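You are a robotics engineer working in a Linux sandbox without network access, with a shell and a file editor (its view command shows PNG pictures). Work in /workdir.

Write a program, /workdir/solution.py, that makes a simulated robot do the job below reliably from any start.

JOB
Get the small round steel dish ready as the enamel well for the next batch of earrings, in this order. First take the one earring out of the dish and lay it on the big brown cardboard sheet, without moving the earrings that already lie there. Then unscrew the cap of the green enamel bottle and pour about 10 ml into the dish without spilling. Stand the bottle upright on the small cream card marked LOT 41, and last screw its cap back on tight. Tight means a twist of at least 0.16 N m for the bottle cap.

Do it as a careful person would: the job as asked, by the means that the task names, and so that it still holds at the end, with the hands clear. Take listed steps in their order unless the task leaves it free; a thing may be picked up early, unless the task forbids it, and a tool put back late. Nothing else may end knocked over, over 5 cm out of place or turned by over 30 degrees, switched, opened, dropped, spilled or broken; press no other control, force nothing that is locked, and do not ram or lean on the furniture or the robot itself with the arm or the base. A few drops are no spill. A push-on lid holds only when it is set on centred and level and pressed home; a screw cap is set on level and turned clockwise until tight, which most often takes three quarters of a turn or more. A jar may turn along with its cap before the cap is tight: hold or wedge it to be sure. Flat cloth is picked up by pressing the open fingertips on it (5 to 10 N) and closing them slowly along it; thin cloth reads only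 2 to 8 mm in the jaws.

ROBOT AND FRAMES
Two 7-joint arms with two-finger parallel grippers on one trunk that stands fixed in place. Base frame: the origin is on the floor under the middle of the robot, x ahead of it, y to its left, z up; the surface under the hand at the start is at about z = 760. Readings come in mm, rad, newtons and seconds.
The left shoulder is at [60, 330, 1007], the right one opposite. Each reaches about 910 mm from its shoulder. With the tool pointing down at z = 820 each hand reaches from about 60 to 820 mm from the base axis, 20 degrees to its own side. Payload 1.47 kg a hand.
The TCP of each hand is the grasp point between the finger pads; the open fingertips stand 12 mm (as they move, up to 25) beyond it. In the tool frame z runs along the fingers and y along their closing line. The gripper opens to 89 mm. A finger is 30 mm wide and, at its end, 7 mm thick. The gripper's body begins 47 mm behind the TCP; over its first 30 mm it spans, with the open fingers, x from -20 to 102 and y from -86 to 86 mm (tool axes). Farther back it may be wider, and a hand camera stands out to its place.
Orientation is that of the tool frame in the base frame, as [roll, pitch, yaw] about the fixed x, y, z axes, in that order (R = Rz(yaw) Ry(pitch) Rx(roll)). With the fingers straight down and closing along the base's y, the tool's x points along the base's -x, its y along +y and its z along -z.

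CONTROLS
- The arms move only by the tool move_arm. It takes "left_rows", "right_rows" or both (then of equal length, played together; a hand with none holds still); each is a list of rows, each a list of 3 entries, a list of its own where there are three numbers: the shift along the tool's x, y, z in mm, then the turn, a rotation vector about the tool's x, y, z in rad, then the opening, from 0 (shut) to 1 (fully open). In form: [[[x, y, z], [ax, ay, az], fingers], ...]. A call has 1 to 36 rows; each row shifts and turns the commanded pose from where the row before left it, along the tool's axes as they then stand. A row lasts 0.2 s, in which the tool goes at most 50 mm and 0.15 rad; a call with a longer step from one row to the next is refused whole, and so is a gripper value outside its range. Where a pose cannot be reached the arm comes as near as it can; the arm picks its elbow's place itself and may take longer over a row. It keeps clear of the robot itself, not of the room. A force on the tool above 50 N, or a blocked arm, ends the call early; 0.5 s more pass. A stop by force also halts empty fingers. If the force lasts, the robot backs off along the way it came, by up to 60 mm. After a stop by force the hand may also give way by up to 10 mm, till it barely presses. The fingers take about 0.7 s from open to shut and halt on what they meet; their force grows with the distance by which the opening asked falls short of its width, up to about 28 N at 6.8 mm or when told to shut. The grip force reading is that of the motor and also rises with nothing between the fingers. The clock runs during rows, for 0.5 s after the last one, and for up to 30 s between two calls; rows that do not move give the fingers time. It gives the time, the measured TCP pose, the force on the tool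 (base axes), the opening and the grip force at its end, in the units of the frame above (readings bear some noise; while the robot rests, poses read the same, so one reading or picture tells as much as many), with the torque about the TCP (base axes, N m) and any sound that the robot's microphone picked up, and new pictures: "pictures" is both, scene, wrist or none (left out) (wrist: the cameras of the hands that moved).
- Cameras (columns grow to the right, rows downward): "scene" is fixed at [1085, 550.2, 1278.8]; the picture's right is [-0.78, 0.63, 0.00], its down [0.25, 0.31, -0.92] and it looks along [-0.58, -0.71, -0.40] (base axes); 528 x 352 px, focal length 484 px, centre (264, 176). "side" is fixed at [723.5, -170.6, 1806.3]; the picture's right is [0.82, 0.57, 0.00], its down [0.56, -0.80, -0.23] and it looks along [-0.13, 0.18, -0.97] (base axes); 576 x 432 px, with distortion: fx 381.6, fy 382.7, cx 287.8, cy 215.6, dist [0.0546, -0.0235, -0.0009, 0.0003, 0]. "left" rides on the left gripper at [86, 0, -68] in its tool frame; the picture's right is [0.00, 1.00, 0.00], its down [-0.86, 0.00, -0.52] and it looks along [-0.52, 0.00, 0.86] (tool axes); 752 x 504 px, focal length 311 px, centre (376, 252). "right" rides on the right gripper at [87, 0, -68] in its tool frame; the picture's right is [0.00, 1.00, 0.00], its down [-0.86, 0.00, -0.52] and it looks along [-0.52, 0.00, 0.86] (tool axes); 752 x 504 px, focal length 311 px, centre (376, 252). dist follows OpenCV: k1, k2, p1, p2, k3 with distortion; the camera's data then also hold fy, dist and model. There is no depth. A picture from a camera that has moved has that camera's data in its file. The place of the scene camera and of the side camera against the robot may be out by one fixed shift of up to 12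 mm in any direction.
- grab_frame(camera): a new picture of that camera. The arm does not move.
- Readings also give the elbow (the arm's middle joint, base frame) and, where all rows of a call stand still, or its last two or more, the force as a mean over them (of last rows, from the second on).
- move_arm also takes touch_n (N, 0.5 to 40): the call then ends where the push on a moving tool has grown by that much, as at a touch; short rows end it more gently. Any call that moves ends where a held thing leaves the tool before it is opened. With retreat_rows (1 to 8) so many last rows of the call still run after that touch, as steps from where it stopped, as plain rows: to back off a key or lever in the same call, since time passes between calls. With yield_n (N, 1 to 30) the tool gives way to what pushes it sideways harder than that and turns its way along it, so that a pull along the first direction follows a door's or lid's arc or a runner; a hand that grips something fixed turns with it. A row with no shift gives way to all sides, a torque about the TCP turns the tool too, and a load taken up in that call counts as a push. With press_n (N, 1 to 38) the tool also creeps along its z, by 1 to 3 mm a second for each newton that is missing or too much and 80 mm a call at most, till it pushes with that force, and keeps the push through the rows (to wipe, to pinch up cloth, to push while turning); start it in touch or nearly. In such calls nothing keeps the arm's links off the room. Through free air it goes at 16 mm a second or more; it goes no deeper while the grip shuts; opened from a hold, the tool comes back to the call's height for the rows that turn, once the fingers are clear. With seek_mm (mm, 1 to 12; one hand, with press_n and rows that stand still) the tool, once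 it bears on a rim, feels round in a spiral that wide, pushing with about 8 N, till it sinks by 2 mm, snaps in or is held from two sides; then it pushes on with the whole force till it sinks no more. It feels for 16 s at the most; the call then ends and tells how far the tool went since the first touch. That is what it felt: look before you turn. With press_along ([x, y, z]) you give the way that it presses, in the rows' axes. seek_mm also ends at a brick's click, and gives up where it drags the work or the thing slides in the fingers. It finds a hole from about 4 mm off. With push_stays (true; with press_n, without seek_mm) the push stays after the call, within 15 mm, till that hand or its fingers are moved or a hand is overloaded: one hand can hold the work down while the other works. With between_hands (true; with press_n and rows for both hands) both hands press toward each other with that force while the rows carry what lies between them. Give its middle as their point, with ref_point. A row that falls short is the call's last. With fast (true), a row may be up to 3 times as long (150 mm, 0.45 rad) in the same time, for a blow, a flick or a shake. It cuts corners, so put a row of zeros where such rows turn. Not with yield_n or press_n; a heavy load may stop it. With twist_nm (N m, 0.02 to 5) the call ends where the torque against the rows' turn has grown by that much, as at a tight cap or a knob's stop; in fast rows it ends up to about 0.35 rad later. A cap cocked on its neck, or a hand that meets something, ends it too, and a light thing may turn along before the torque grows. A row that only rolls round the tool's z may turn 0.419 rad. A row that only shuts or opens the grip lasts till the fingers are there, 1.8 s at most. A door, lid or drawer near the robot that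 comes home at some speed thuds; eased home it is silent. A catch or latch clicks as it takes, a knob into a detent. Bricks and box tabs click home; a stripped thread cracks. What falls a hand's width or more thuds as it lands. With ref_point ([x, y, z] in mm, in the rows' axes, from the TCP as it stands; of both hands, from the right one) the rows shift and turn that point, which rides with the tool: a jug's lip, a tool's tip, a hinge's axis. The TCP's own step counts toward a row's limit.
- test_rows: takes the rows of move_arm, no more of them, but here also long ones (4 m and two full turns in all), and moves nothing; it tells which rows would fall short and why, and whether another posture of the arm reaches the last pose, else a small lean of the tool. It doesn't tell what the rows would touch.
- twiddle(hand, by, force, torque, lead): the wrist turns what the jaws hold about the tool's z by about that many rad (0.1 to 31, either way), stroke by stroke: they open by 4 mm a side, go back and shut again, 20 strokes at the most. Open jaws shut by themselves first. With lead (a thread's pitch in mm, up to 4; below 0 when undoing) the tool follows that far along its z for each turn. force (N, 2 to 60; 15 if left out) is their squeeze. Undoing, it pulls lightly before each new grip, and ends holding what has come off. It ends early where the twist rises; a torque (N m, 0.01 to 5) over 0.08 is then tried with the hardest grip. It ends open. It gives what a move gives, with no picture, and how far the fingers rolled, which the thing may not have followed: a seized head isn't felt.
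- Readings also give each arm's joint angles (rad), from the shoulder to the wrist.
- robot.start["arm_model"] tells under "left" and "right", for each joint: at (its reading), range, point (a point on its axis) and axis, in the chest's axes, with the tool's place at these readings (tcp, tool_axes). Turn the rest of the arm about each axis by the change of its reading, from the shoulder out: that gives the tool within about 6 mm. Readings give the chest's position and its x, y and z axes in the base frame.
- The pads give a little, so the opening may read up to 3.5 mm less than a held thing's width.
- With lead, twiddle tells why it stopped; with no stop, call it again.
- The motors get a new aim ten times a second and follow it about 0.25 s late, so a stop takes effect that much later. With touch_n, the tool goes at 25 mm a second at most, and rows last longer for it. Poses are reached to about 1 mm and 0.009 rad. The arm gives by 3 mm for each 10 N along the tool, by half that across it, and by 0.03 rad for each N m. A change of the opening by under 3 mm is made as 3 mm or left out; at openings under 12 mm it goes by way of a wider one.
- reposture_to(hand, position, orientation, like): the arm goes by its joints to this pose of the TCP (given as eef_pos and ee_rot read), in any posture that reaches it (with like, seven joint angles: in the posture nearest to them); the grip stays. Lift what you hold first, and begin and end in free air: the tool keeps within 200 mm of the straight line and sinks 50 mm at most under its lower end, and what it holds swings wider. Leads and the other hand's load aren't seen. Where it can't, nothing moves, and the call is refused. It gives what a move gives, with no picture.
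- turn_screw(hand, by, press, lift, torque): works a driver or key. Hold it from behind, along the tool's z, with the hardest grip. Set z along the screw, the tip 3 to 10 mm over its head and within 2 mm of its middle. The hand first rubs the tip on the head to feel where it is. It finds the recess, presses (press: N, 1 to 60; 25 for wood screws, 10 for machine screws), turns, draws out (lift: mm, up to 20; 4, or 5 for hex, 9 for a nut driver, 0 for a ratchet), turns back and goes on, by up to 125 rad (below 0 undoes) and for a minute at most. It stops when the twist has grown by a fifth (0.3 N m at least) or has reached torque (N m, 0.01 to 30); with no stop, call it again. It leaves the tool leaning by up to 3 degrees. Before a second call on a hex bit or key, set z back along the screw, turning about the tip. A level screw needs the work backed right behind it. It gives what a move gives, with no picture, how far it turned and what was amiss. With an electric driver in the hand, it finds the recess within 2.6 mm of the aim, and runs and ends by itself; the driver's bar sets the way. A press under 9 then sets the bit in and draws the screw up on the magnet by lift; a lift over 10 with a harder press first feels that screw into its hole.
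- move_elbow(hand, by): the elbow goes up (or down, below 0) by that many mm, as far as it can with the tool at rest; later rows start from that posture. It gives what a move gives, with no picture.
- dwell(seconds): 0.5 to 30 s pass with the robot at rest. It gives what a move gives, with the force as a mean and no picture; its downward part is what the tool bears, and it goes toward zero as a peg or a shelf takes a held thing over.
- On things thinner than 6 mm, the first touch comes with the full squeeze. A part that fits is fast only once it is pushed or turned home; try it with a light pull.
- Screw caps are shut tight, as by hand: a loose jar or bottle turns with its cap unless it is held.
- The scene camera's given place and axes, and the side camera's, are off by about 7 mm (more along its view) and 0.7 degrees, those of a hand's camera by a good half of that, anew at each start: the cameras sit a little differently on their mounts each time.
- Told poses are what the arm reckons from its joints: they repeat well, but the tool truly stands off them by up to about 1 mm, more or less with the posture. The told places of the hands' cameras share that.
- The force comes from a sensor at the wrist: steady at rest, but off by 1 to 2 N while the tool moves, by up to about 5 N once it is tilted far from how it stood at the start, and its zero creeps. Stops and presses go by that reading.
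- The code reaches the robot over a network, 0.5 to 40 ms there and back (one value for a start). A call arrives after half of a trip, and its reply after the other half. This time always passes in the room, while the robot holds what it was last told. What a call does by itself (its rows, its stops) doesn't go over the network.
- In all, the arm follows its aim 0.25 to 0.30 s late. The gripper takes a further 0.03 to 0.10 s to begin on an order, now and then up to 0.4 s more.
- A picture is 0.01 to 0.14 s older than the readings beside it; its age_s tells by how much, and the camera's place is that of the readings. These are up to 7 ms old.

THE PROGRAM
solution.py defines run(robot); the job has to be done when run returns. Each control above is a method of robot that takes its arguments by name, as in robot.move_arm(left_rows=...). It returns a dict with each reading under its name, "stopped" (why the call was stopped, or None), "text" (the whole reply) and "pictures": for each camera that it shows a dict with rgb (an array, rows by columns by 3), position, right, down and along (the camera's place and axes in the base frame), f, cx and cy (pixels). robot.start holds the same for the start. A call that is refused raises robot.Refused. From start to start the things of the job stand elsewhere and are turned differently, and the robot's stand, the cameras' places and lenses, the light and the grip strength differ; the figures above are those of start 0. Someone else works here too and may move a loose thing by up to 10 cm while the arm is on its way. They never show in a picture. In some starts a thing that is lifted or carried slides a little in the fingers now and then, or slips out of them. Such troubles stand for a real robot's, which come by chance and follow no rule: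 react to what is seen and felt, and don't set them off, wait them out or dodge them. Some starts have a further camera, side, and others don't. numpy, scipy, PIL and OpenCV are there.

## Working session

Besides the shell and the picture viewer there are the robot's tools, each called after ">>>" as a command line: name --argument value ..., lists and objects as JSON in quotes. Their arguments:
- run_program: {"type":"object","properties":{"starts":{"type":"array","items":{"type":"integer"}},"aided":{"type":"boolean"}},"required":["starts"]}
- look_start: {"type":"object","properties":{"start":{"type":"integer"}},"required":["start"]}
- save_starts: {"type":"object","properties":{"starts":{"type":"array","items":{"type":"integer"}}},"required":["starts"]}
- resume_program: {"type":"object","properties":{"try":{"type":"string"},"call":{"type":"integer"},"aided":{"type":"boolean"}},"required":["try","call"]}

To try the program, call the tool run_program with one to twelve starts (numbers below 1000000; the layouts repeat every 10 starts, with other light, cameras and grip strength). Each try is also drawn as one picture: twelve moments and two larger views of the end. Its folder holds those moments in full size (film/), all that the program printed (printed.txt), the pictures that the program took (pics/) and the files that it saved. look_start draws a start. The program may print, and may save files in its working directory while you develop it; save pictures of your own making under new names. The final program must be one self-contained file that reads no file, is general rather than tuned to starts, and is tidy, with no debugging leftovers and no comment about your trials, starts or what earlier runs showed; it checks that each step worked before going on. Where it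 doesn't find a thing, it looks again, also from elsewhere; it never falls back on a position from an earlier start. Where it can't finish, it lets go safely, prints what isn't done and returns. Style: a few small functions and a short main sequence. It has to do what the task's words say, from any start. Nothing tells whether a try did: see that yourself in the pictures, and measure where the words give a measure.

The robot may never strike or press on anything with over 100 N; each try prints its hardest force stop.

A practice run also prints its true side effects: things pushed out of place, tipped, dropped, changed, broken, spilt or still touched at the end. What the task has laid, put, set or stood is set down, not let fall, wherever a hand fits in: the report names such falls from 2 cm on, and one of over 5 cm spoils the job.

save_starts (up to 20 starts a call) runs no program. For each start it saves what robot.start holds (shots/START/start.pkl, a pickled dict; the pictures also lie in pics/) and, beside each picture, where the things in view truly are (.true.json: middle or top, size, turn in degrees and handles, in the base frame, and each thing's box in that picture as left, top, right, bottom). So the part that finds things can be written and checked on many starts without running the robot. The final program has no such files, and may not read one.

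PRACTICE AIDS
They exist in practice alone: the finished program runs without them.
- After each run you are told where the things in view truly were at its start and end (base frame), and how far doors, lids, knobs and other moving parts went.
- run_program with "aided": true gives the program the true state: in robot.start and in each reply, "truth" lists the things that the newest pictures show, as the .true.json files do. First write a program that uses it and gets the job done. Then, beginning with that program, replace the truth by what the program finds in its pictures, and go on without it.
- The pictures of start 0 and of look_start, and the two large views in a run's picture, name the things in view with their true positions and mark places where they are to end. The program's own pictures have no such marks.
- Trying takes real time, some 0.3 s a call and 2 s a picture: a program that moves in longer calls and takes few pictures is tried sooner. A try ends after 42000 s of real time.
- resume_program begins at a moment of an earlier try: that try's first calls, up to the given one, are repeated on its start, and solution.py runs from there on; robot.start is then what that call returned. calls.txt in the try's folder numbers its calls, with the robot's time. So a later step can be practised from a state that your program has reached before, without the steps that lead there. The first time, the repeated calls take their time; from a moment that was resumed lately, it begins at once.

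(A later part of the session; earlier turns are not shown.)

```bash
cd /workdir; cat src/1_arm.py src/4_job.py
```

```text
"""Readies the steel dish as an enamel well: earring out, 10 ml in, bottle capped on its card.

Lengths are in mm and angles in degrees, in the base frame. A hand's attitude is (az, tilt):
the fingers lean by tilt from straight down toward the bearing az, with the camera on that side.
"""
import time
from contextlib import suppress
from functools import cached_property

import cv2
import numpy as np
from scipy.optimize import least_squares, minimize
from scipy.spatial.transform import Rotation

TABLE, SHEET_TOP, DISH_FLOOR, DISH_RIM = 760.0, 763.5, 767.5, 787.0
DISH_RADIUS = 41.3
CARD_SIDES = (90, 130)
BODY = ((0, 15.0), (2, 16.2), (60, 16.2), (73, 11.5))  # (height, radius) along the bottle
CAPPED = (BODY, ((75, 13.2), (95, 13.2)))
UNCAPPED = (BODY, ((75, 13.3), (77, 13.3)), ((75, 10.3), (92, 10.3)))
CAP = (((0, 13.2), (14, 13.2)),)
TIP = 25.3  # how far the nearly shut fingertips stand beyond the TCP
FULL_OPENING = 88.8
SHOULDER = np.array([60.0, 330.0])
CAMERA = np.array([87.0, 0.0, -68.0])
UP = np.array([0.0, 0.0, 1.0])
TIPS = TIP * UP
CIRCLE = Rotation.from_euler("z", np.arange(0, 360, 12)[:, None], degrees=True).apply([1, 0, 0])
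STILL = (np.zeros(3), np.zeros(3))


class Trouble(Exception):
    """A step could not be finished."""


def attitude(az, tilt):
    return Rotation.from_euler("ZY", [az, -tilt], degrees=True).as_matrix() @ np.diag([1.0, -1, -1])


def heading(az):
    return np.array([np.cos(np.radians(az)), np.sin(np.radians(az)), 0.0])


def at(xy, z):
    return np.array([xy[0], xy[1], z], float)


def apart(a, b):
    return float(np.linalg.norm(np.subtract(a[:2], b[:2])))


def grid(centre, half, cell):
    """Points of a level square, x along the columns and y along the rows."""
    steps = np.arange(-half, half + cell / 2, cell)
    x, y = np.meshgrid(steps, steps)
    return np.dstack([x, y, 0 * x]) + centre


def blur(image, sigma):
    return cv2.GaussianBlur(image, (0, 0), sigma)


class View:
    """A picture of a hand's camera, corrected for the error of its mount and for its colour cast."""

    def __init__(self, picture, mount=np.zeros(6), tint=np.ones(3)):
        self.picture, self.tint = picture, tint
        told = np.column_stack([picture[key] for key in ("right", "down", "along")])
        self.axes = told @ Rotation.from_rotvec(mount[3:] / 1000).as_matrix()
        self.origin = picture["position"] + told @ mount[:3]
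        self.f, self.centre = picture["f"], np.array([picture["cx"], picture["cy"]]) - 0.5

    @cached_property
    def rgb(self):
        return (self.picture["rgb"] / self.tint).astype(np.float32)

    def pixels(self, points):
        local = (points - self.origin) @ self.axes
        return self.f * local[..., :2] / np.maximum(local[..., 2:], 1) + self.centre

    def points(self, pixels, z):
        flat = (pixels - self.centre) / self.f
        rays = np.concatenate([flat, np.ones_like(flat[..., :1])], -1) @ self.axes.T
        return self.origin + rays * (z - self.origin[2]) / rays[..., 2:]

    def sample(self, points, image=None):
        """The colours seen at a grid of points, or what an image of the same size holds there."""
        return cv2.remap(self.rgb if image is None else image, self.pixels(points).astype(np.float32), None, cv2.INTER_LINEAR)


class Hand:
    """One arm with its gripper and its camera. Both hands share the newest readings and where things last were."""

    def __init__(self, robot, name, readings, where):
        self.robot, self.name, self.readings, self.where = robot, name, readings, where
        self.side, self.least_az = (1, 150) if name == "left" else (-1, -150)
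        self.gap, self.cargo, self.sag = FULL_OPENING, None, 0
        self.mount, self.tint = np.zeros(6), np.ones(3)

    def read(self, key):
        return np.array(self.readings[f"{self.name}_{key}"], float)

    @property
    def pos(self):
        return self.read("eef_pos")

    @property
    def axes(self):
        return Rotation.from_euler("xyz", self.read("ee_rot")).as_matrix()

    @property
    def tips(self):
        return self.pos + self.axes @ TIPS

    @property
    def angles(self):
        _, y, z = self.axes.T
        az = (np.degrees(np.arctan2(y[0], -y[1])) - self.least_az) % 360 + self.least_az
        return az, np.degrees(np.arctan2(z @ heading(az), -z[2]))

    @property
    def holds(self):
        return self.gap == 0 and self.read("opening") >= 0.4

    def bearing(self, way):
        """The az along a level way, or as near to it as the wrist turns."""
        return self.least_az + np.clip((np.degrees(np.arctan2(way[1], way[0])) - self.least_az + 12) % 360 - 12, 5, 330)

    def lean_toward(self, place):
        """An attitude in which the hand reaches the place: the farther, the more it leans."""
        way = place[:2] - SHOULDER * [1, self.side]
        return self.bearing(way), np.interp(np.linalg.norm(way), [660, 700, 780, 840, 880], [0, 15, 30, 42, 55])

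    def play(self, rows, **options):
        """Runs the rows. With options, tells whether they stopped the hand; without, a stop is trouble."""
        for i in range(0, len(rows), 36):
            part = [[list(map(float, shift)), list(map(float, turn)), self.gap / FULL_OPENING] for shift, turn in rows[i:i + 36]]
            held, reply = self.holds, self.robot.move_arm(**{f"{self.name}_rows": part}, pictures="none", **options)
            self.readings.update(reply)
            if held:
                self.where[self.cargo] = at(self.tips, TABLE)
            log(self, rows, options, reply)
            if reply["stopped"] and not options:
                raise Trouble(reply["stopped"])
            if reply["stopped"]:
                return True
        return False

    def go(self, pos=None, az=None, tilt=None, point=np.zeros(3), step=35, turn=7.5, **options):
        """Moves a point of the tool (the TCP if none is given) in a line to pos."""
        p, R = self.pos, self.axes
        start = np.r_[p + R @ point, self.angles]
        goal = np.r_[start[:3] if pos is None else pos, start[3] if az is None else az, start[4] if tilt is None else tilt]
        way = goal - start
        count = int(np.ceil(max(np.linalg.norm(way[:3]) / step, np.hypot(*way[3:]) / turn, 0.5)))
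        rows = []
        for share in np.arange(1, count + 1) / count:
            here = start + share * way
            S = attitude(*here[3:])
            q = here[:3] - S @ point
            rows.append((R.T @ (q - p), Rotation.from_matrix(R.T @ S).as_rotvec()))
            p, R = q, S
        aim(goal, p, R)
        return self.play(rows, **options)

    def reach(self, pos, az=None, tilt=None, point=np.zeros(3), step=20):
        """A move that has to arrive."""
        self.go(pos, az, tilt, point, step)
        if np.linalg.norm(self.pos + self.axes @ point - pos) > 8:
            raise Trouble(f"the {self.name} hand cannot reach {np.round(pos)}")

    def touch_down(self, depth, force):
        """Sinks slowly by up to depth; tells whether it met something."""
        return self.go(self.pos - depth * UP, step=1.5, touch_n=force)

    def rise(self, z):
        if self.pos[2] < z:
            self.go(at(self.pos, z), step=20)

    def roll(self, angle, turn, **options):
        """Turns about the fingers' axis, clockwise as seen from the wrist."""
        count = int(np.ceil(abs(angle) / turn))
        return self.play([(np.zeros(3), np.radians(angle / count) * UP)] * count, **options)

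    def grip(self, gap, **options):
        self.gap = gap
        self.play([STILL], **options)
        return float(self.read("opening"))

    def take(self, name, least, most, **options):
        """Shuts the fingers on a thing, which then has to read between least and most wide."""
        gap, self.cargo, self.sag = self.gap, name, 0
        if not least < self.grip(0, **options) < most:
            self.grip(gap)
            raise Trouble(f"the fingers missed the {name}")

    def reposture(self, pos, az, tilt, like):
        turn = Rotation.from_matrix(attitude(az, tilt)).as_euler("xyz")
        self.readings.update(self.robot.reposture_to(
            hand=self.name, position=list(map(float, pos)), orientation=list(map(float, turn)), like=like))

    def look(self):
        reply = self.robot.grab_frame(camera=self.name)
        keep(self, reply)
        return View(reply["pictures"][self.name], self.mount, self.tint)

    def look_at(self, target, az, tilt, distance):
        """Takes a picture with the target well clear of the fingers, once the arm has settled."""
        sight = attitude(az, tilt) @ [-0.3, 0, 0.954]
        self.go(target - distance * sight, az, tilt, point=CAMERA, step=30, turn=7)
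        self.readings.update(self.robot.dwell(seconds=0.7))
        return self.look()


REST_POSTURE = {"left": [0.57, -0.51, -0.38, 2.25, -0.18, 1.38, -2.87], "right": [1.13, -0.51, -0.44, 2.03, -0.21, 1.58, -2.4]}
LEVEL_POSTURE = [0.5, 0.6, -0.4, 2.4, 1.8, 1.7, -2.9]
LEVEL = 84  # the right hand's tilt while the bottle in it is upright
GRIP_HEIGHT, GRIP_SHORT = 51, 9  # where its TCP then is: above the bottle's foot, short of its axis
FOOT = attitude(0, LEVEL).T @ [GRIP_SHORT, 0, -GRIP_HEIGHT]
LIP = attitude(0, LEVEL).T @ [GRIP_SHORT + 10, 0, 92 - GRIP_HEIGHT]
AXIS = attitude(0, LEVEL).T @ UP
PADS = 12 * UP
ASIDE = np.array([380.0, 170.0, TABLE])  # where the left hand waits with the cap
ROOMY = np.array([370.0, -170.0, TABLE])  # where the left hand has room to stand a fallen thing up
BACK = np.array([440.0, -330.0, 930.0])  # where the right hand waits
OUTLOOKS = ((0, 0, 0, 0), (0, 0, 0, 130), (-90, 90, -25, 170), (90, 90, 15, 170), (90, -90, -25, 170), (-90, -90, 15, 170))
STROKE = 76
BRINK = 66  # tipped this far, the bottle does not yet run and the camera sees past it into the dish
WANTED_ML = 10.0
AFTERFLOW_ML = 0.5  # what still runs out while the bottle tips back
TIGHT_NM = 0.2


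def persist(tries, step, *args):
    """Runs a step, and again from its beginning as long as it meets trouble."""
    for remaining in reversed(range(tries)):
        try:
            return step(*args)
        except Trouble as trouble:
            note('!! TROUBLE',step.__name__,trouble)
            if not remaining:
                raise


def locate(hand, find, name, az, tilt, distance, height=0):
    """Looks for a thing where it last was, then from farther off and from other sides."""
    guess = hand.where[name]
    for x, y, turn, farther in OUTLOOKS:
        found = find(hand.look_at(guess + [x, y, height], az + turn, tilt, distance + farther), guess)
        if found is not None:
            return found
    raise Trouble(f"the {name} is not to be seen")


def park(hand, az):
    hand.rise(950)
    hand.go([380, 290 * hand.side, 1000], az, 0)


def free_place(where):
    """A bare place where both hands reach well, with room for the right wrist short of the bench's raised end."""
    places = [np.array([450, max(y, where["dish"][1] - 85), TABLE]) for y in (-150, -80, 0, 70)]
    return max(places, key=lambda place: min(apart(place, where["card"]) - 100, apart(place, where["dish"]) - 120, 0))


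def set_down(hand, place, hang, az=None, tilt=None):
    """Carries a thing that hangs up to hang below the fingertips over all else, and lets it go once it rests."""
    height = TABLE + hang + (120 if apart(hand.tips, place) > 40 else 25)
    hand.go(at(hand.tips, height), point=TIPS, step=20)
    hand.reach(at(place, height), az, None, TIPS, step=25)
    hand.reach(at(place, TABLE + hang + 20), None, tilt, TIPS)
    if not hand.holds or not hand.touch_down(hang + 25, 2) or not hand.holds:
        raise Trouble(f"the {hand.cargo} slipped")
    hand.grip(50)
    hand.rise(930)


def survey(hand, stations, middle):
    """Looks over the bench and learns from it how the camera is mounted and tinted."""
    pictures = [hand.look_at(at(xy, TABLE), az, tilt, distance).picture for xy, az, tilt, distance in stations]
    hand.tint = bench_tint(pictures)
    hand.mount = fit_mount(pictures, hand.tint, middle)
    return [View(picture, hand.mount, hand.tint) for picture in pictures]


def first_sight(views, find, middle):
    return next((found for view in views if (found := find(view, middle)) is not None), middle)


def look_around(left, right):
    for hand in (left, right):
        hand.gap = 24
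        park(hand, None)
        hand.reposture(hand.pos, 180, 0, REST_POSTURE[hand.name])
    middle = np.array([560.0, 100, TABLE])
    views = survey(left, (((470, 120), 190, 0, 310), ((560, 60), 270, 35, 310), ((670, 130), 345, 25, 420)), middle)
    park(left, 340)
    left.where["bottle"] = first_sight(views[::-1], find_bottle, middle + [120, 50, 0])
    middle = np.array([560.0, -100, TABLE])
    views += survey(right, (((460, -110), 170, 0, 300), ((620, -130), 30, 15, 400), ((560, -60), 90, 35, 270)), middle)
    for name, find in (("dish", find_dish), ("card", find_card), ("sheet", find_free_spot)):
        right.where[name] = first_sight(views[::-1], find, middle)
    note('WHERE',right.where)


def look_at_earring(hand):
    """The earring's stone, the dish if it lies in that, and a close view from above."""
    hand.rise(835)
    az, _ = hand.lean_toward(hand.where["earring"])
    stone = locate(hand, find_stone, "earring", az, 15, 145)
    for _ in range(2):
        hand.where["earring"], view = stone, hand.look_at(stone, az, 15, 145)
        dish = find_dish(view, stone, 70, 0.4)
        dish = dish if dish is not None and apart(dish, stone) < DISH_RADIUS else None
        stone = find_stone(view, at(stone, 2.5 + (TABLE if dish is None else DISH_FLOOR)))
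        if stone is None:
            raise Trouble("the earring has moved")
        if apart(stone, hand.where["earring"]) < 20:
            break
    return stone, dish, view


def pinch_pose(stone, dish, view):
    """Where and how to pinch: across the earring's loop, or as near to that as the dish's wall allows."""
    middle, best = earring_pose(view, stone)
    if dish is None:
        return at(middle, TABLE), best
    spot = at(dish + (middle - dish) * 10 / max(apart(middle, dish), 10), DISH_FLOOR)
    bearings = range(best - 90, best + 90, 6)
    return spot, min(bearings, key=lambda az: (max(abs((middle - spot) @ heading(az + 90)), 3), abs(az - best)))


def pinch_earring(hand, stone, dish, view):
    """Closes the fingertips on the earring while they press on what it lies on."""
    spot, az = pinch_pose(stone, dish, view)
    hand.rise(835)
    hand.reach(at(spot, 832), (az + 80) % 180 - 80, 0)
    again = find_stone(hand.look(), stone, 25, 0.02)
    if again is None or apart(again, stone) > 5:
        raise Trouble("the earring has moved")
    if hand.go(spot + TIPS + 6 * UP, step=5, touch_n=2.5) or not hand.touch_down(14, 1.5) or hand.tips[2] > spot[2] + 5:
        raise Trouble("the fingers did not come down beside the earring")
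    hand.play([STILL] * 3, press_n=4)
    hand.cargo = "earring"
    hand.grip(0, press_n=4)
    hand.rise(826)
    if not hand.holds:
        raise Trouble("the fingers missed the earring")


def lay_earring(hand, spot):
    hand.reach(at(spot, SHEET_TOP + 36), *hand.lean_toward(spot), TIPS, step=30)
    if is_cardboard(hand.look().sample(grid(spot + 18 * heading(hand.angles[0]), 10, 1.0))).mean() < 0.8:
        raise Trouble("the sheet has moved")
    hand.go(at(spot, SHEET_TOP + 18), point=TIPS, step=5, touch_n=2.5)
    if not hand.touch_down(26, 1):
        raise Trouble("the earring did not reach the sheet")
    hand.go(hand.pos + 2 * UP)
    hand.grip(24)


def earring_is_laid(stone, dish, view):
    return dish is None and is_cardboard(view.sample(grid(stone, 14, 1.0))).mean() > 0.7


def carry_earring(hand):
    """One go at it, from wherever the earring is: done once it is seen lying on the cardboard."""
    hand.rise(835)
    hand.gap = 0 if hand.holds else 24
    az, _ = hand.lean_toward(hand.where["sheet"])
    hand.where["sheet"] = spot = locate(hand, lambda view, _: find_free_spot(view, hand.where["dish"]), "sheet", az, 20, 230)
    if not hand.holds:
        sighting = look_at_earring(hand)
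        if earring_is_laid(*sighting):
            return
        pinch_earring(hand, *sighting)
    lay_earring(hand, spot)
    if not earring_is_laid(*look_at_earring(hand)):
        raise Trouble("the earring is not on the sheet")


def move_earring(left, right):
    right.where["dish"] = dish = locate(right, find_dish, "dish", 45, 15, 220)
    right.where["earring"] = at(dish, DISH_FLOOR + 2.5)
    persist(9, carry_earring, right)


def take_off_bench(hand, name, middle, az, tilt):
    """Takes a low thing with the very ends of the fingers."""
    hand.gap = 56
    hand.reach(at(middle, TABLE + 130), az, tilt, TIPS, step=30)
    if not hand.go(at(middle, TABLE + 40), point=TIPS, step=5, touch_n=2):
        hand.touch_down(50, 2)
    hand.go(hand.pos + UP)
    hand.take(name, 21, 30 if name == "cap" else 38)


def turn_up(hand, name, middle, az):
    """Brings a fallen thing nearer, and turns its side toward az to the top if the arm reaches for that."""
    out, lean = hand.lean_toward(middle)
    if hand.lean_toward(middle + 90 * heading(az))[1] < 10:
        take_off_bench(hand, name, middle, az, -20)
        set_down(hand, ROOMY, 50, 305, 70)
    else:
        take_off_bench(hand, name, middle, out + np.clip((az - out + 90) % 180 - 90, -40, 40), lean + 10)
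        set_down(hand, ROOMY, 50, 305)


def find_upright(hand, find, name, length):
    """The foot of the bottle or the cap, which is first turned upright if it has fallen over."""
    for _ in range(6):
        hand.gap = 42
        hand.rise(930)
        az, tilt = hand.lean_toward(hand.where[name])
        foot, top = locate(hand, find, name, az, max(tilt, 35), 260, 60)
        hand.where[name] = middle = at(foot + top * length / 2, TABLE)
        if top[2] > 0:
            return foot
        turn_up(hand, name, middle, hand.bearing(middle - hand.where["bottle"] if top[2] else top))
    raise Trouble(f"the {name} does not stay upright")


def take_by_cap(hand, foot):
    az, tilt = hand.lean_toward(foot)
    tilt = max(tilt, 10)
    for back, leeway in ((55, 12), (22, 6)):
        hand.reach(at(foot, TABLE + 90 + back / 5) - back * attitude(az, tilt)[:, 2], az, tilt, PADS)
        seen = find_bottle(hand.look(), foot)
        if seen is None or apart(seen, foot) > leeway:
            hand.go(hand.pos - 40 * hand.axes[:, 2])
            raise Trouble("the bottle has moved")
        foot = seen
    if hand.go(at(foot, TABLE + 90), az, tilt, PADS, step=5, touch_n=4):
        raise Trouble("the fingers came down on the bottle")
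    hand.take("bottle", 21, 33)


def fetch_bottle(hand):
    """Stands the closed bottle where both hands can work on it."""
    place = free_place(hand.where)
    if not hand.holds:
        foot = find_upright(hand, find_green, "bottle", 95)
        if apart(foot, place) > 30:
            take_by_cap(hand, foot)
    if hand.holds:
        set_down(hand, place, 85)
    hand.go(at(place + [0, 130, 0], 990), 420, 0)


def free_side(place, dish):
    """The bearing on which the level right hand comes to a place clear of the dish."""
    def room(az):
        return min(apart(place - behind * heading(az), dish) for behind in range(0, 260, 20))
    return max((80, 70, 55, 95), key=lambda az: min(room(az), 100))


def foot_of(hand):
    return hand.pos + hand.axes @ (FOOT - hand.sag * AXIS)


def see_sag(hand):
    hand.sag = find_sag(hand.look(), hand.pos + hand.axes @ FOOT, hand.axes @ AXIS)
    note('   SAG',hand.sag)


def step_back(hand):
    hand.grip(70)
    hand.go(hand.pos - 60 * hand.axes[:, 2] + 15 * UP)


def stand_back(hand):
    """Takes the level right hand out of the left one's way."""
    step_back(hand)
    hand.rise(920)
    hand.go(BACK, 80, LEVEL)


def hold_bottle(hand, shape):
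    """Takes the standing bottle round its body, unless the hand has it already."""
    if hand.holds:
        return
    step_back(hand)
    az = free_side(hand.where["bottle"], hand.where["dish"])
    foot = locate(hand, lambda view, near: find_bottle(view, near, shape), "bottle", az, 65, 230, 55)
    az = free_side(foot, hand.where["dish"])
    for short, leeway in ((75, 12), (30, 6)):
        hand.where["bottle"] = foot
        hand.reach(foot - short * heading(az), az, LEVEL, FOOT)
        foot = find_bottle(hand.look(), foot, shape)
        if foot is None or apart(foot, hand.where["bottle"]) > leeway:
            raise Trouble("the bottle has moved")
    hand.reach(foot, az, LEVEL, FOOT, step=10)
    hand.take("bottle", 27, 36)


def hand_over_bottle(left, right):
    stand_back(right)
    persist(5, fetch_bottle, left)
    persist(2, hold_bottle, right, CAPPED)


def come_over_neck(left, right, side):
    """Brings the left hand over the bottle that the right one holds, turned to one side of its stroke."""
    foot = foot_of(right)
    left.rise(925)
    left.reach(at(foot, 930), right.angles[0] + 360 + side * STROKE / 2, 0, step=30)
    left.reach(foot + 134 * UP)
    return foot


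def resists_pull(left):
    return left.go(left.pos + 9 * UP, step=1, touch_n=4)


def unscrew(left, right):
    """Turns the cap stroke by stroke, until it follows a light pull or the fingers find the neck bare."""
    left.gap = 36
    foot = come_over_neck(left, right, -1)
    az = left.angles[0]
    if left.go(foot + 106 * UP, step=5, touch_n=5):
        raise Trouble("the fingers came down on the cap")
    for stroke in range(12):
        height = 106 + 0.8 * min(stroke, 4)
        left.take("cap", 17, 31)
        if left.read("opening") < 23.5:
            left.grip(36)
            return left.rise(925)
        left.go(foot + (height + 1) * UP, az + STROKE, 0)
        if stroke >= 3 and not resists_pull(left):
            return left.rise(925)
        left.grip(36)
        left.go(foot + (height + 0.8) * UP, az, 0)
    raise Trouble("the cap does not come off")


def open_bottle(left, right):
    for name, find in (("dish", find_dish), ("card", find_card)):
        right.where[name] = locate(right, find, name, 70, 25, 260)
    right.go(BACK + [0, 60, 30], 80, 60)
    right.reposture(BACK + [0, 60, -15], 80, LEVEL, LEVEL_POSTURE)
    persist(3, hand_over_bottle, left, right)
    persist(3, unscrew, left, right)
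    persist(2, left.go, (left.pos + at(ASIDE, 880)) / 2, 430, 0)
    persist(2, left.go, at(ASIDE, 830))


def carry_bottle(hand, place):
    """Carries the open bottle upright and just clear of the bench, by a lane beside the dish."""
    x, lane = foot_of(hand)[0], hand.where["dish"][1] - 80
    hand.rise(TABLE + GRIP_HEIGHT + 18)
    for xy in ((x, lane), (place[0], lane), place):
        see_sag(hand)
        hand.reach(at(xy, TABLE + 18), free_side(place, hand.where["dish"]), LEVEL, FOOT - hand.sag * AXIS)


def tip(hand, dish, angle, turn=7):
    """Tips the bottle by angle from upright, with its lip low over the dish and its body clear of the rim."""
    slant = np.radians(np.clip(angle, 40, 100))
    height = max(DISH_RIM + 8 + 46 / np.tan(slant) + 6 / np.sin(slant), DISH_RIM + 16)
    hand.go(at(dish + [0, 5, 0], height), 90, LEVEL - angle, LIP - hand.sag * AXIS, step=20, turn=turn)


def gauge(hand, dish):
    view = hand.look()
    seen = find_dish(view, dish, 70, 0.28)
    if seen is None or apart(seen, dish) > 12:
        raise Trouble("the dish has moved")
    return enamel_in(view, seen, shadow(view, UNCAPPED, foot_of(hand), hand.axes @ AXIS))


def pour_portion(hand):
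    """Tips the bottle little by little while it watches the puddle, and tips it back in time."""
    persist(3, hold_bottle, hand, UNCAPPED)
    carry_bottle(hand, hand.where["dish"] - [0, 80, 0])
    hand.where["dish"] = dish = locate(hand, find_dish, "dish", 90, 45, 220)
    see_sag(hand)
    tip(hand, dish, 45)
    try:
        angle, growth = BRINK, 0
        tip(hand, dish, angle)
        poured = gauge(hand, dish)
        while poured + 0.5 * growth < WANTED_ML - AFTERFLOW_ML and angle < 130:
            if growth < 0.2:
                angle += 2 if poured < 0.5 else 1
                tip(hand, dish, angle)
            else:
                time.sleep(0.25)
            before, poured = poured, gauge(hand, dish)
            growth = poured - before
            note('   ANGLE',angle,'ml',round(poured,1))
        tip(hand, dish, BRINK, turn=8.4)
        hand.play([STILL] * 5)
        poured = gauge(hand, dish)
        note('POURED',poured)
    finally:
        tip(hand, dish, 45)
    if poured < WANTED_ML - 2:
        raise Trouble(f"only {poured:.0f} ml are in the dish")


def pour(left, right):
    persist(4, pour_portion, right)


def stand_bottle(hand, place):
    carry_bottle(hand, place)
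    if not hand.touch_down(40, 2):
        raise Trouble("the bottle did not come to stand")
    step_back(hand)


def set_on_card(hand):
    """Stands the bottle on the card, sees that it stands there and takes hold of it again."""
    persist(3, hold_bottle, hand, UNCAPPED)
    stand_bottle(hand, hand.where["card"])
    hand.where["card"] = card = locate(hand, find_card, "card", hand.angles[0], 55, 250)
    persist(3, hold_bottle, hand, UNCAPPED)
    if apart(foot_of(hand), card) > 22:
        raise Trouble("the bottle does not stand on the card")


def stand_on_card(left, right):
    persist(4, set_on_card, right)


def pick_up_cap(hand):
    if hand.holds:
        set_down(hand, ROOMY, 50)
    cap = find_upright(hand, find_cap, "cap", 0)
    take_off_bench(hand, "cap", cap, hand.bearing(cap - hand.where["bottle"]), 0)
    hand.rise(925)


def start_cap(left, right):
    """Sets the cap on the neck and turns it till the thread holds it; a lost cap is first picked up again."""
    if not left.holds:
        stand_back(right)
        persist(4, pick_up_cap, left)
    if not right.holds:
        left.go(at(ASIDE, 925), 430, 0)
        persist(3, hold_bottle, right, UNCAPPED)
    foot = come_over_neck(left, right, 1)
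    left.touch_down(32, 2)
    note('   touch',left.pos[2]-foot[2])
    if not left.holds:
        raise Trouble("the cap slipped")
    left.play([STILL] * 3, press_n=4, seek_mm=5)
    note('   seated',left.pos[2]-foot[2])
    left.roll(STROKE, 10, press_n=3, twist_nm=TIGHT_NM)
    if not resists_pull(left):
        raise Trouble("the thread does not take the cap")


def tighten(left, right):
    """Turns the started cap stroke by stroke until it is tight; tells how far that was."""
    az, turned = right.angles[0] + 360 + STROKE / 2, 0
    for _ in range(12):
        left.grip(36)
        left.go(at(left.pos, foot_of(right)[2] + 108), az, 0)
        left.take("cap", 23.5, 31)
        idle = left.read("moment")[2]
        left.roll(STROKE, 10, press_n=3, twist_nm=TIGHT_NM + 0.05)
        turned += az - left.angles[0]
        twist = idle - left.read("moment")[2]
        note('   turned',turned,'twist',twist,'z',left.pos[2]-foot_of(right)[2])
        if twist >= TIGHT_NM:
            left.grip(36)
            return turned
    raise Trouble("the cap does not get tight")


def screw_on(left, right):
    persist(5, start_cap, left, right)
    if tighten(left, right) < STROKE:
        unscrew(left, right)
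        raise Trouble("the cap sat askew")


def close_bottle(left, right):
    persist(2, screw_on, left, right)
    park(left, 420)
    step_back(right)
    if apart(locate(right, find_bottle, "bottle", right.angles[0], 55, 280, 40), right.where["card"]) > 28:
        raise Trouble("the bottle has left the card")


def let_go(hand):
    """Sets down whatever the hand still holds, and lifts it clear."""
    by_its_body = hand.holds and hand.name == "right" and hand.cargo == "bottle"
    if by_its_body and foot_of(hand)[2] < TABLE + 5:
        step_back(hand)
    elif by_its_body:
        stand_bottle(hand, hand.where["card"])
    elif hand.holds:
        set_down(hand, ASIDE if hand.name == "left" else ROOMY, 85)
    hand.rise(950)


STEPS = (
    ("find the things", look_around),
    ("lay the earring on the sheet", move_earring),
    ("open the green bottle", open_bottle),
    ("pour 10 ml into the dish", pour),
    ("stand the bottle on the card", stand_on_card),
    ("screw the cap on tight", close_bottle),
)


def run(robot):
    readings, where = dict(robot.start), {}
    left, right = Hand(robot, "left", readings, where), Hand(robot, "right", readings, where)
    for i, (_, step) in enumerate(STEPS):
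        try:
            note('=====',step.__name__)
            step(left, right)
            pickle.dump((where,left.mount,left.tint,right.mount,right.tint,left.gap,right.gap),open(f'state{i}.pkl','wb'))
        except (Trouble, robot.Refused) as trouble:
            for hand in (left, right):
                with suppress(Trouble, robot.Refused):
                    persist(2, let_go, hand)
            print(f"Not done: {', '.join(name for name, _ in STEPS[i:])} ({trouble}).")
            return
    print("Done.")
```

```bash
cd /workdir; cat src/0_dev.py; cat e25.py; cat runs/048*/res.txt 2>/dev/null; ls runs | tail -5
```

```text
import pickle,os,sys
def note(*a):
    with open('log.txt','a') as f: print(*a,file=f)
LAST={}
def _r(v,n=1): return np.round(np.array(v,float),n).tolist()
def _who():
    f=sys._getframe(2);names=[]
    while f and f.f_code.co_name!='run':
        if f.f_code.co_name not in('look','look_at','play','go','reach','persist','<lambda>','<listcomp>'): names.append(f.f_code.co_name)
        f=f.f_back
    return names
def aim(goal,p,R): LAST['aim']=(goal,p,R)
def log(h,rows,opt,reply):
    a=LAST.pop('aim',None);stop=reply['stopped'];who='/'.join(_who()[:2][::-1])
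    snd=[l for l in reply['text'].split('\n') if 'sound' in l or 'heard' in l or 'went since' in l]
    if a:
        goal,p,R=a;e=h.pos-p;ang=np.degrees(Rotation.from_matrix(R.T@h.axes).magnitude())
        s=f"go {_r(goal,0)} {'SHORT ' if (np.linalg.norm(e)>4 or ang>2) and not stop else ''}err {_r(e)} {ang:.1f}"
    else: s=f"at {_r(h.pos)} {_r(h.angles,0)}"
    note(f"  {h.readings['clock']} {h.name[0]} {who} {s} gap {h.gap}>{h.read('opening')} F {_r(h.read('wrist_force'))} Mz {h.read('moment')[2]} E {_r(h.read('elbow'),0)} Q {_r(h.read('joint angles'),2)}",opt or '',('STOP '+stop.split(':',1)[-1][:70]) if stop else '',*snd)
def keep(h,reply):
    LAST['n']=LAST.get('n',0)+1;LAST['truth']=reply.get('truth');tag='-'.join(_who()[:2][::-1])
    pic=reply['pictures'][h.name]
    pickle.dump(dict(pic=pic,truth=reply.get('truth'),pos=h.pos,axes=h.axes,mount=h.mount,tint=h.tint,hand=h.name,opening=h.read('opening'),clock=h.readings['clock'],taken=reply.get('taken')),open(f"k{LAST['n']:03d}_{tag}.pkl",'wb'))
    for t in reply.get('truth') or []:
        if t['name'] in('green earring','green enamel bottle','steel dish','lot card','cardboard sheet'):
            now=(*t['centre'],t['yaw'],t['tilt']);old=LAST.get(t['name'])
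            if old is None or np.abs(np.subtract(old,now)).max()>2: note('     TRUE',t['name'],now);LAST[t['name']]=now
    note(f"    pic {LAST['n']} {tag} {reply.get('taken')}")


def tr(name):
    c=[x for x in LAST['truth'] or [] if x['name']==name];return c[0] if c else None
def out(*a):
    with open('res.txt','a') as f: print(*a,file=f)
GAPS=[15,14,13.5,13,12.5,12,11.5,11,10.5,10,9]
def trials(left,h):
    h.where["dish"] = dish = locate(h, find_dish, "dish", 45, 15, 220)
    h.where["earring"] = at(dish, DISH_FLOOR + 2.5);h.gap=24
    for n,g in enumerate(GAPS):
        stone,dish,view=look_at_earring(h);e0=tr('green earring')
        if n==0: out(e0)
        spot,az=pinch_pose(stone,dish,view)
        h.rise(835);h.reach(at(spot,825),(az+80)%180-80,0)
        h.go(spot + TIPS + 6 * UP, step=5, touch_n=2.5);h.touch_down(14,1.5)
        h.play([STILL]*3,press_n=4);z0=h.pos[2]
        h.gap=g;h.play([STILL]*2,press_n=4);why=(h.readings['stopped'] or '')[-200:][22:75];z1=h.pos[2];o1=h.read('opening');f1=h.read('finger_force')
        h.go(at(h.pos,812),step=10,twist_nm=5)
        h.look();e=tr('green earring')
        rel=None if e is None else ((np.array(e['centre'])-h.tips)@h.axes).round(1).tolist()
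        held=e is None or e['centre'][2]>776
        out(g,f"tilt0 {e0['tilt']} off {apart(e0['centre'],dish):.0f} jack {z1-z0:.1f} open {o1} {h.read('opening')} f {f1} {h.read('finger_force')} rel {rel} tilt {e and e['tilt']}",'HELD' if held else 'MISS',why)
        if held:
            h.go(at(dish,DISH_FLOOR+TIP+8),step=5,touch_n=2.5);h.touch_down(20,1);h.go(h.pos+1.5*UP)
        h.grip(24,twist_nm=5)
        h.where['earring']=at(dish,770)
STEPS=(STEPS[0],('t',trials))
0 tilt 14 off 1.118033988749895 side -1.0
  24 dz 0.0 open 23.9 f 0.0 Fz 4.8 rel [1.0, 2.0, -2.0] (769.0, 90.0, 13) 
  15 dz 0.0 open 14.9 f 0.1 Fz 4.6 rel [1.0, 2.0, -2.0] (769.0, 90.0, 13) 
  12 dz 0.8 open 9.9 f 4.6 Fz 5.3 rel [1.0, 2.0, -2.0] (769.0, 92.0, 21) 
  9 dz 0.9 open 9.6 f 4.7 Fz 4.8 rel [0.0, 3.0, -1.0] (769.0, 92.0, 22) 
  6 dz 3.6 open 5.3 f 21.2 Fz 5.8 rel [0.0, 4.0, -1.0] (771.0, 93.0, 37) 
  3 dz 3.6 open 5.3 f 20.7 Fz 4.3 rel [0.0, 4.0, -1.0] (771.0, 93.0, 37) 
  up dz 16.4 open 5.3 f 21.5 Fz -0.3 rel [1.0, 4.0, -1.0] (784.0, 92.0, 38) 
1 tilt 14 off 7.5 side -1.0
  24 dz 0.0 open 23.9 f 1.0 Fz 5.1 rel [0.0, 3.0, -2.0] (769.0, 92.0, 13) 
  0 dz 3.8 open 0.0 f 22.2 Fz 1.3 rel [-2.0, 8.0, -4.0] (774.0, 97.0, 72) t hand): the force on the tool passed 
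  up dz 19.5 open 0.0 f 22.6 Fz -0.1 rel [-5.0, 15.0, 16.0] (770.0, 66.0, 4) 
2 tilt 4 off 20.796634343085422 side 1.0
  24 dz 0.0 open 24.5 f 1.1 Fz 5.4 rel [-14.0, -5.0, -2.0] (769.0, 67.0, 15) 
  15 dz 0.0 open 15.5 f 0.1 Fz 5.2 rel [-13.0, 0.0, -2.0] (769.0, 66.0, 15) 
  12 dz 1.1 open 12.4 f 0.1 Fz 1.9 rel [-14.0, -3.0, -2.0] (770.0, 69.0, 16) t hand): the held thing left the tool;
  9 dz 1.1 open 9.3 f 1.6 Fz 2.9 rel [-14.0, -3.0, -2.0] (770.0, 67.0, 17) 
  6 dz 0.7 open 5.9 f 0.8 Fz 3.9 rel [-12.0, -7.0, -2.0] (770.0, 6.0, 20) 
  3 dz 0.8 open 11.2 f 0.6 Fz 3.2 rel [-12.0, -8.0, -2.0] (770.0, 3.0, 18) 
  up dz 18.2 open 3.7 f 24.9 Fz -0.1 rel [-12.0, -5.0, -3.0] (788.0, 1.0, 20) 
3 tilt 14 off 13.729530217745982 side 1.0
  24 dz 0.0 open 23.9 f 1.1 Fz 4.4 rel [-7.0, -6.0, -2.0] (769.0, 3.0, 14) 
  0 dz 1.0 open 10.8 f 0.0 Fz 2.0 rel [-6.0, -3.0, -1.0] (769.0, 15.0, 15) t hand): the force on the tool passed 
  up dz 19.4 open 0.0 f 22.6 Fz -0.5 rel [-6.0, -9.0, 17.0] (769.0, 2.0, 14) 
045_start113
045_start118
046_start113
047_start118
048_start113
```

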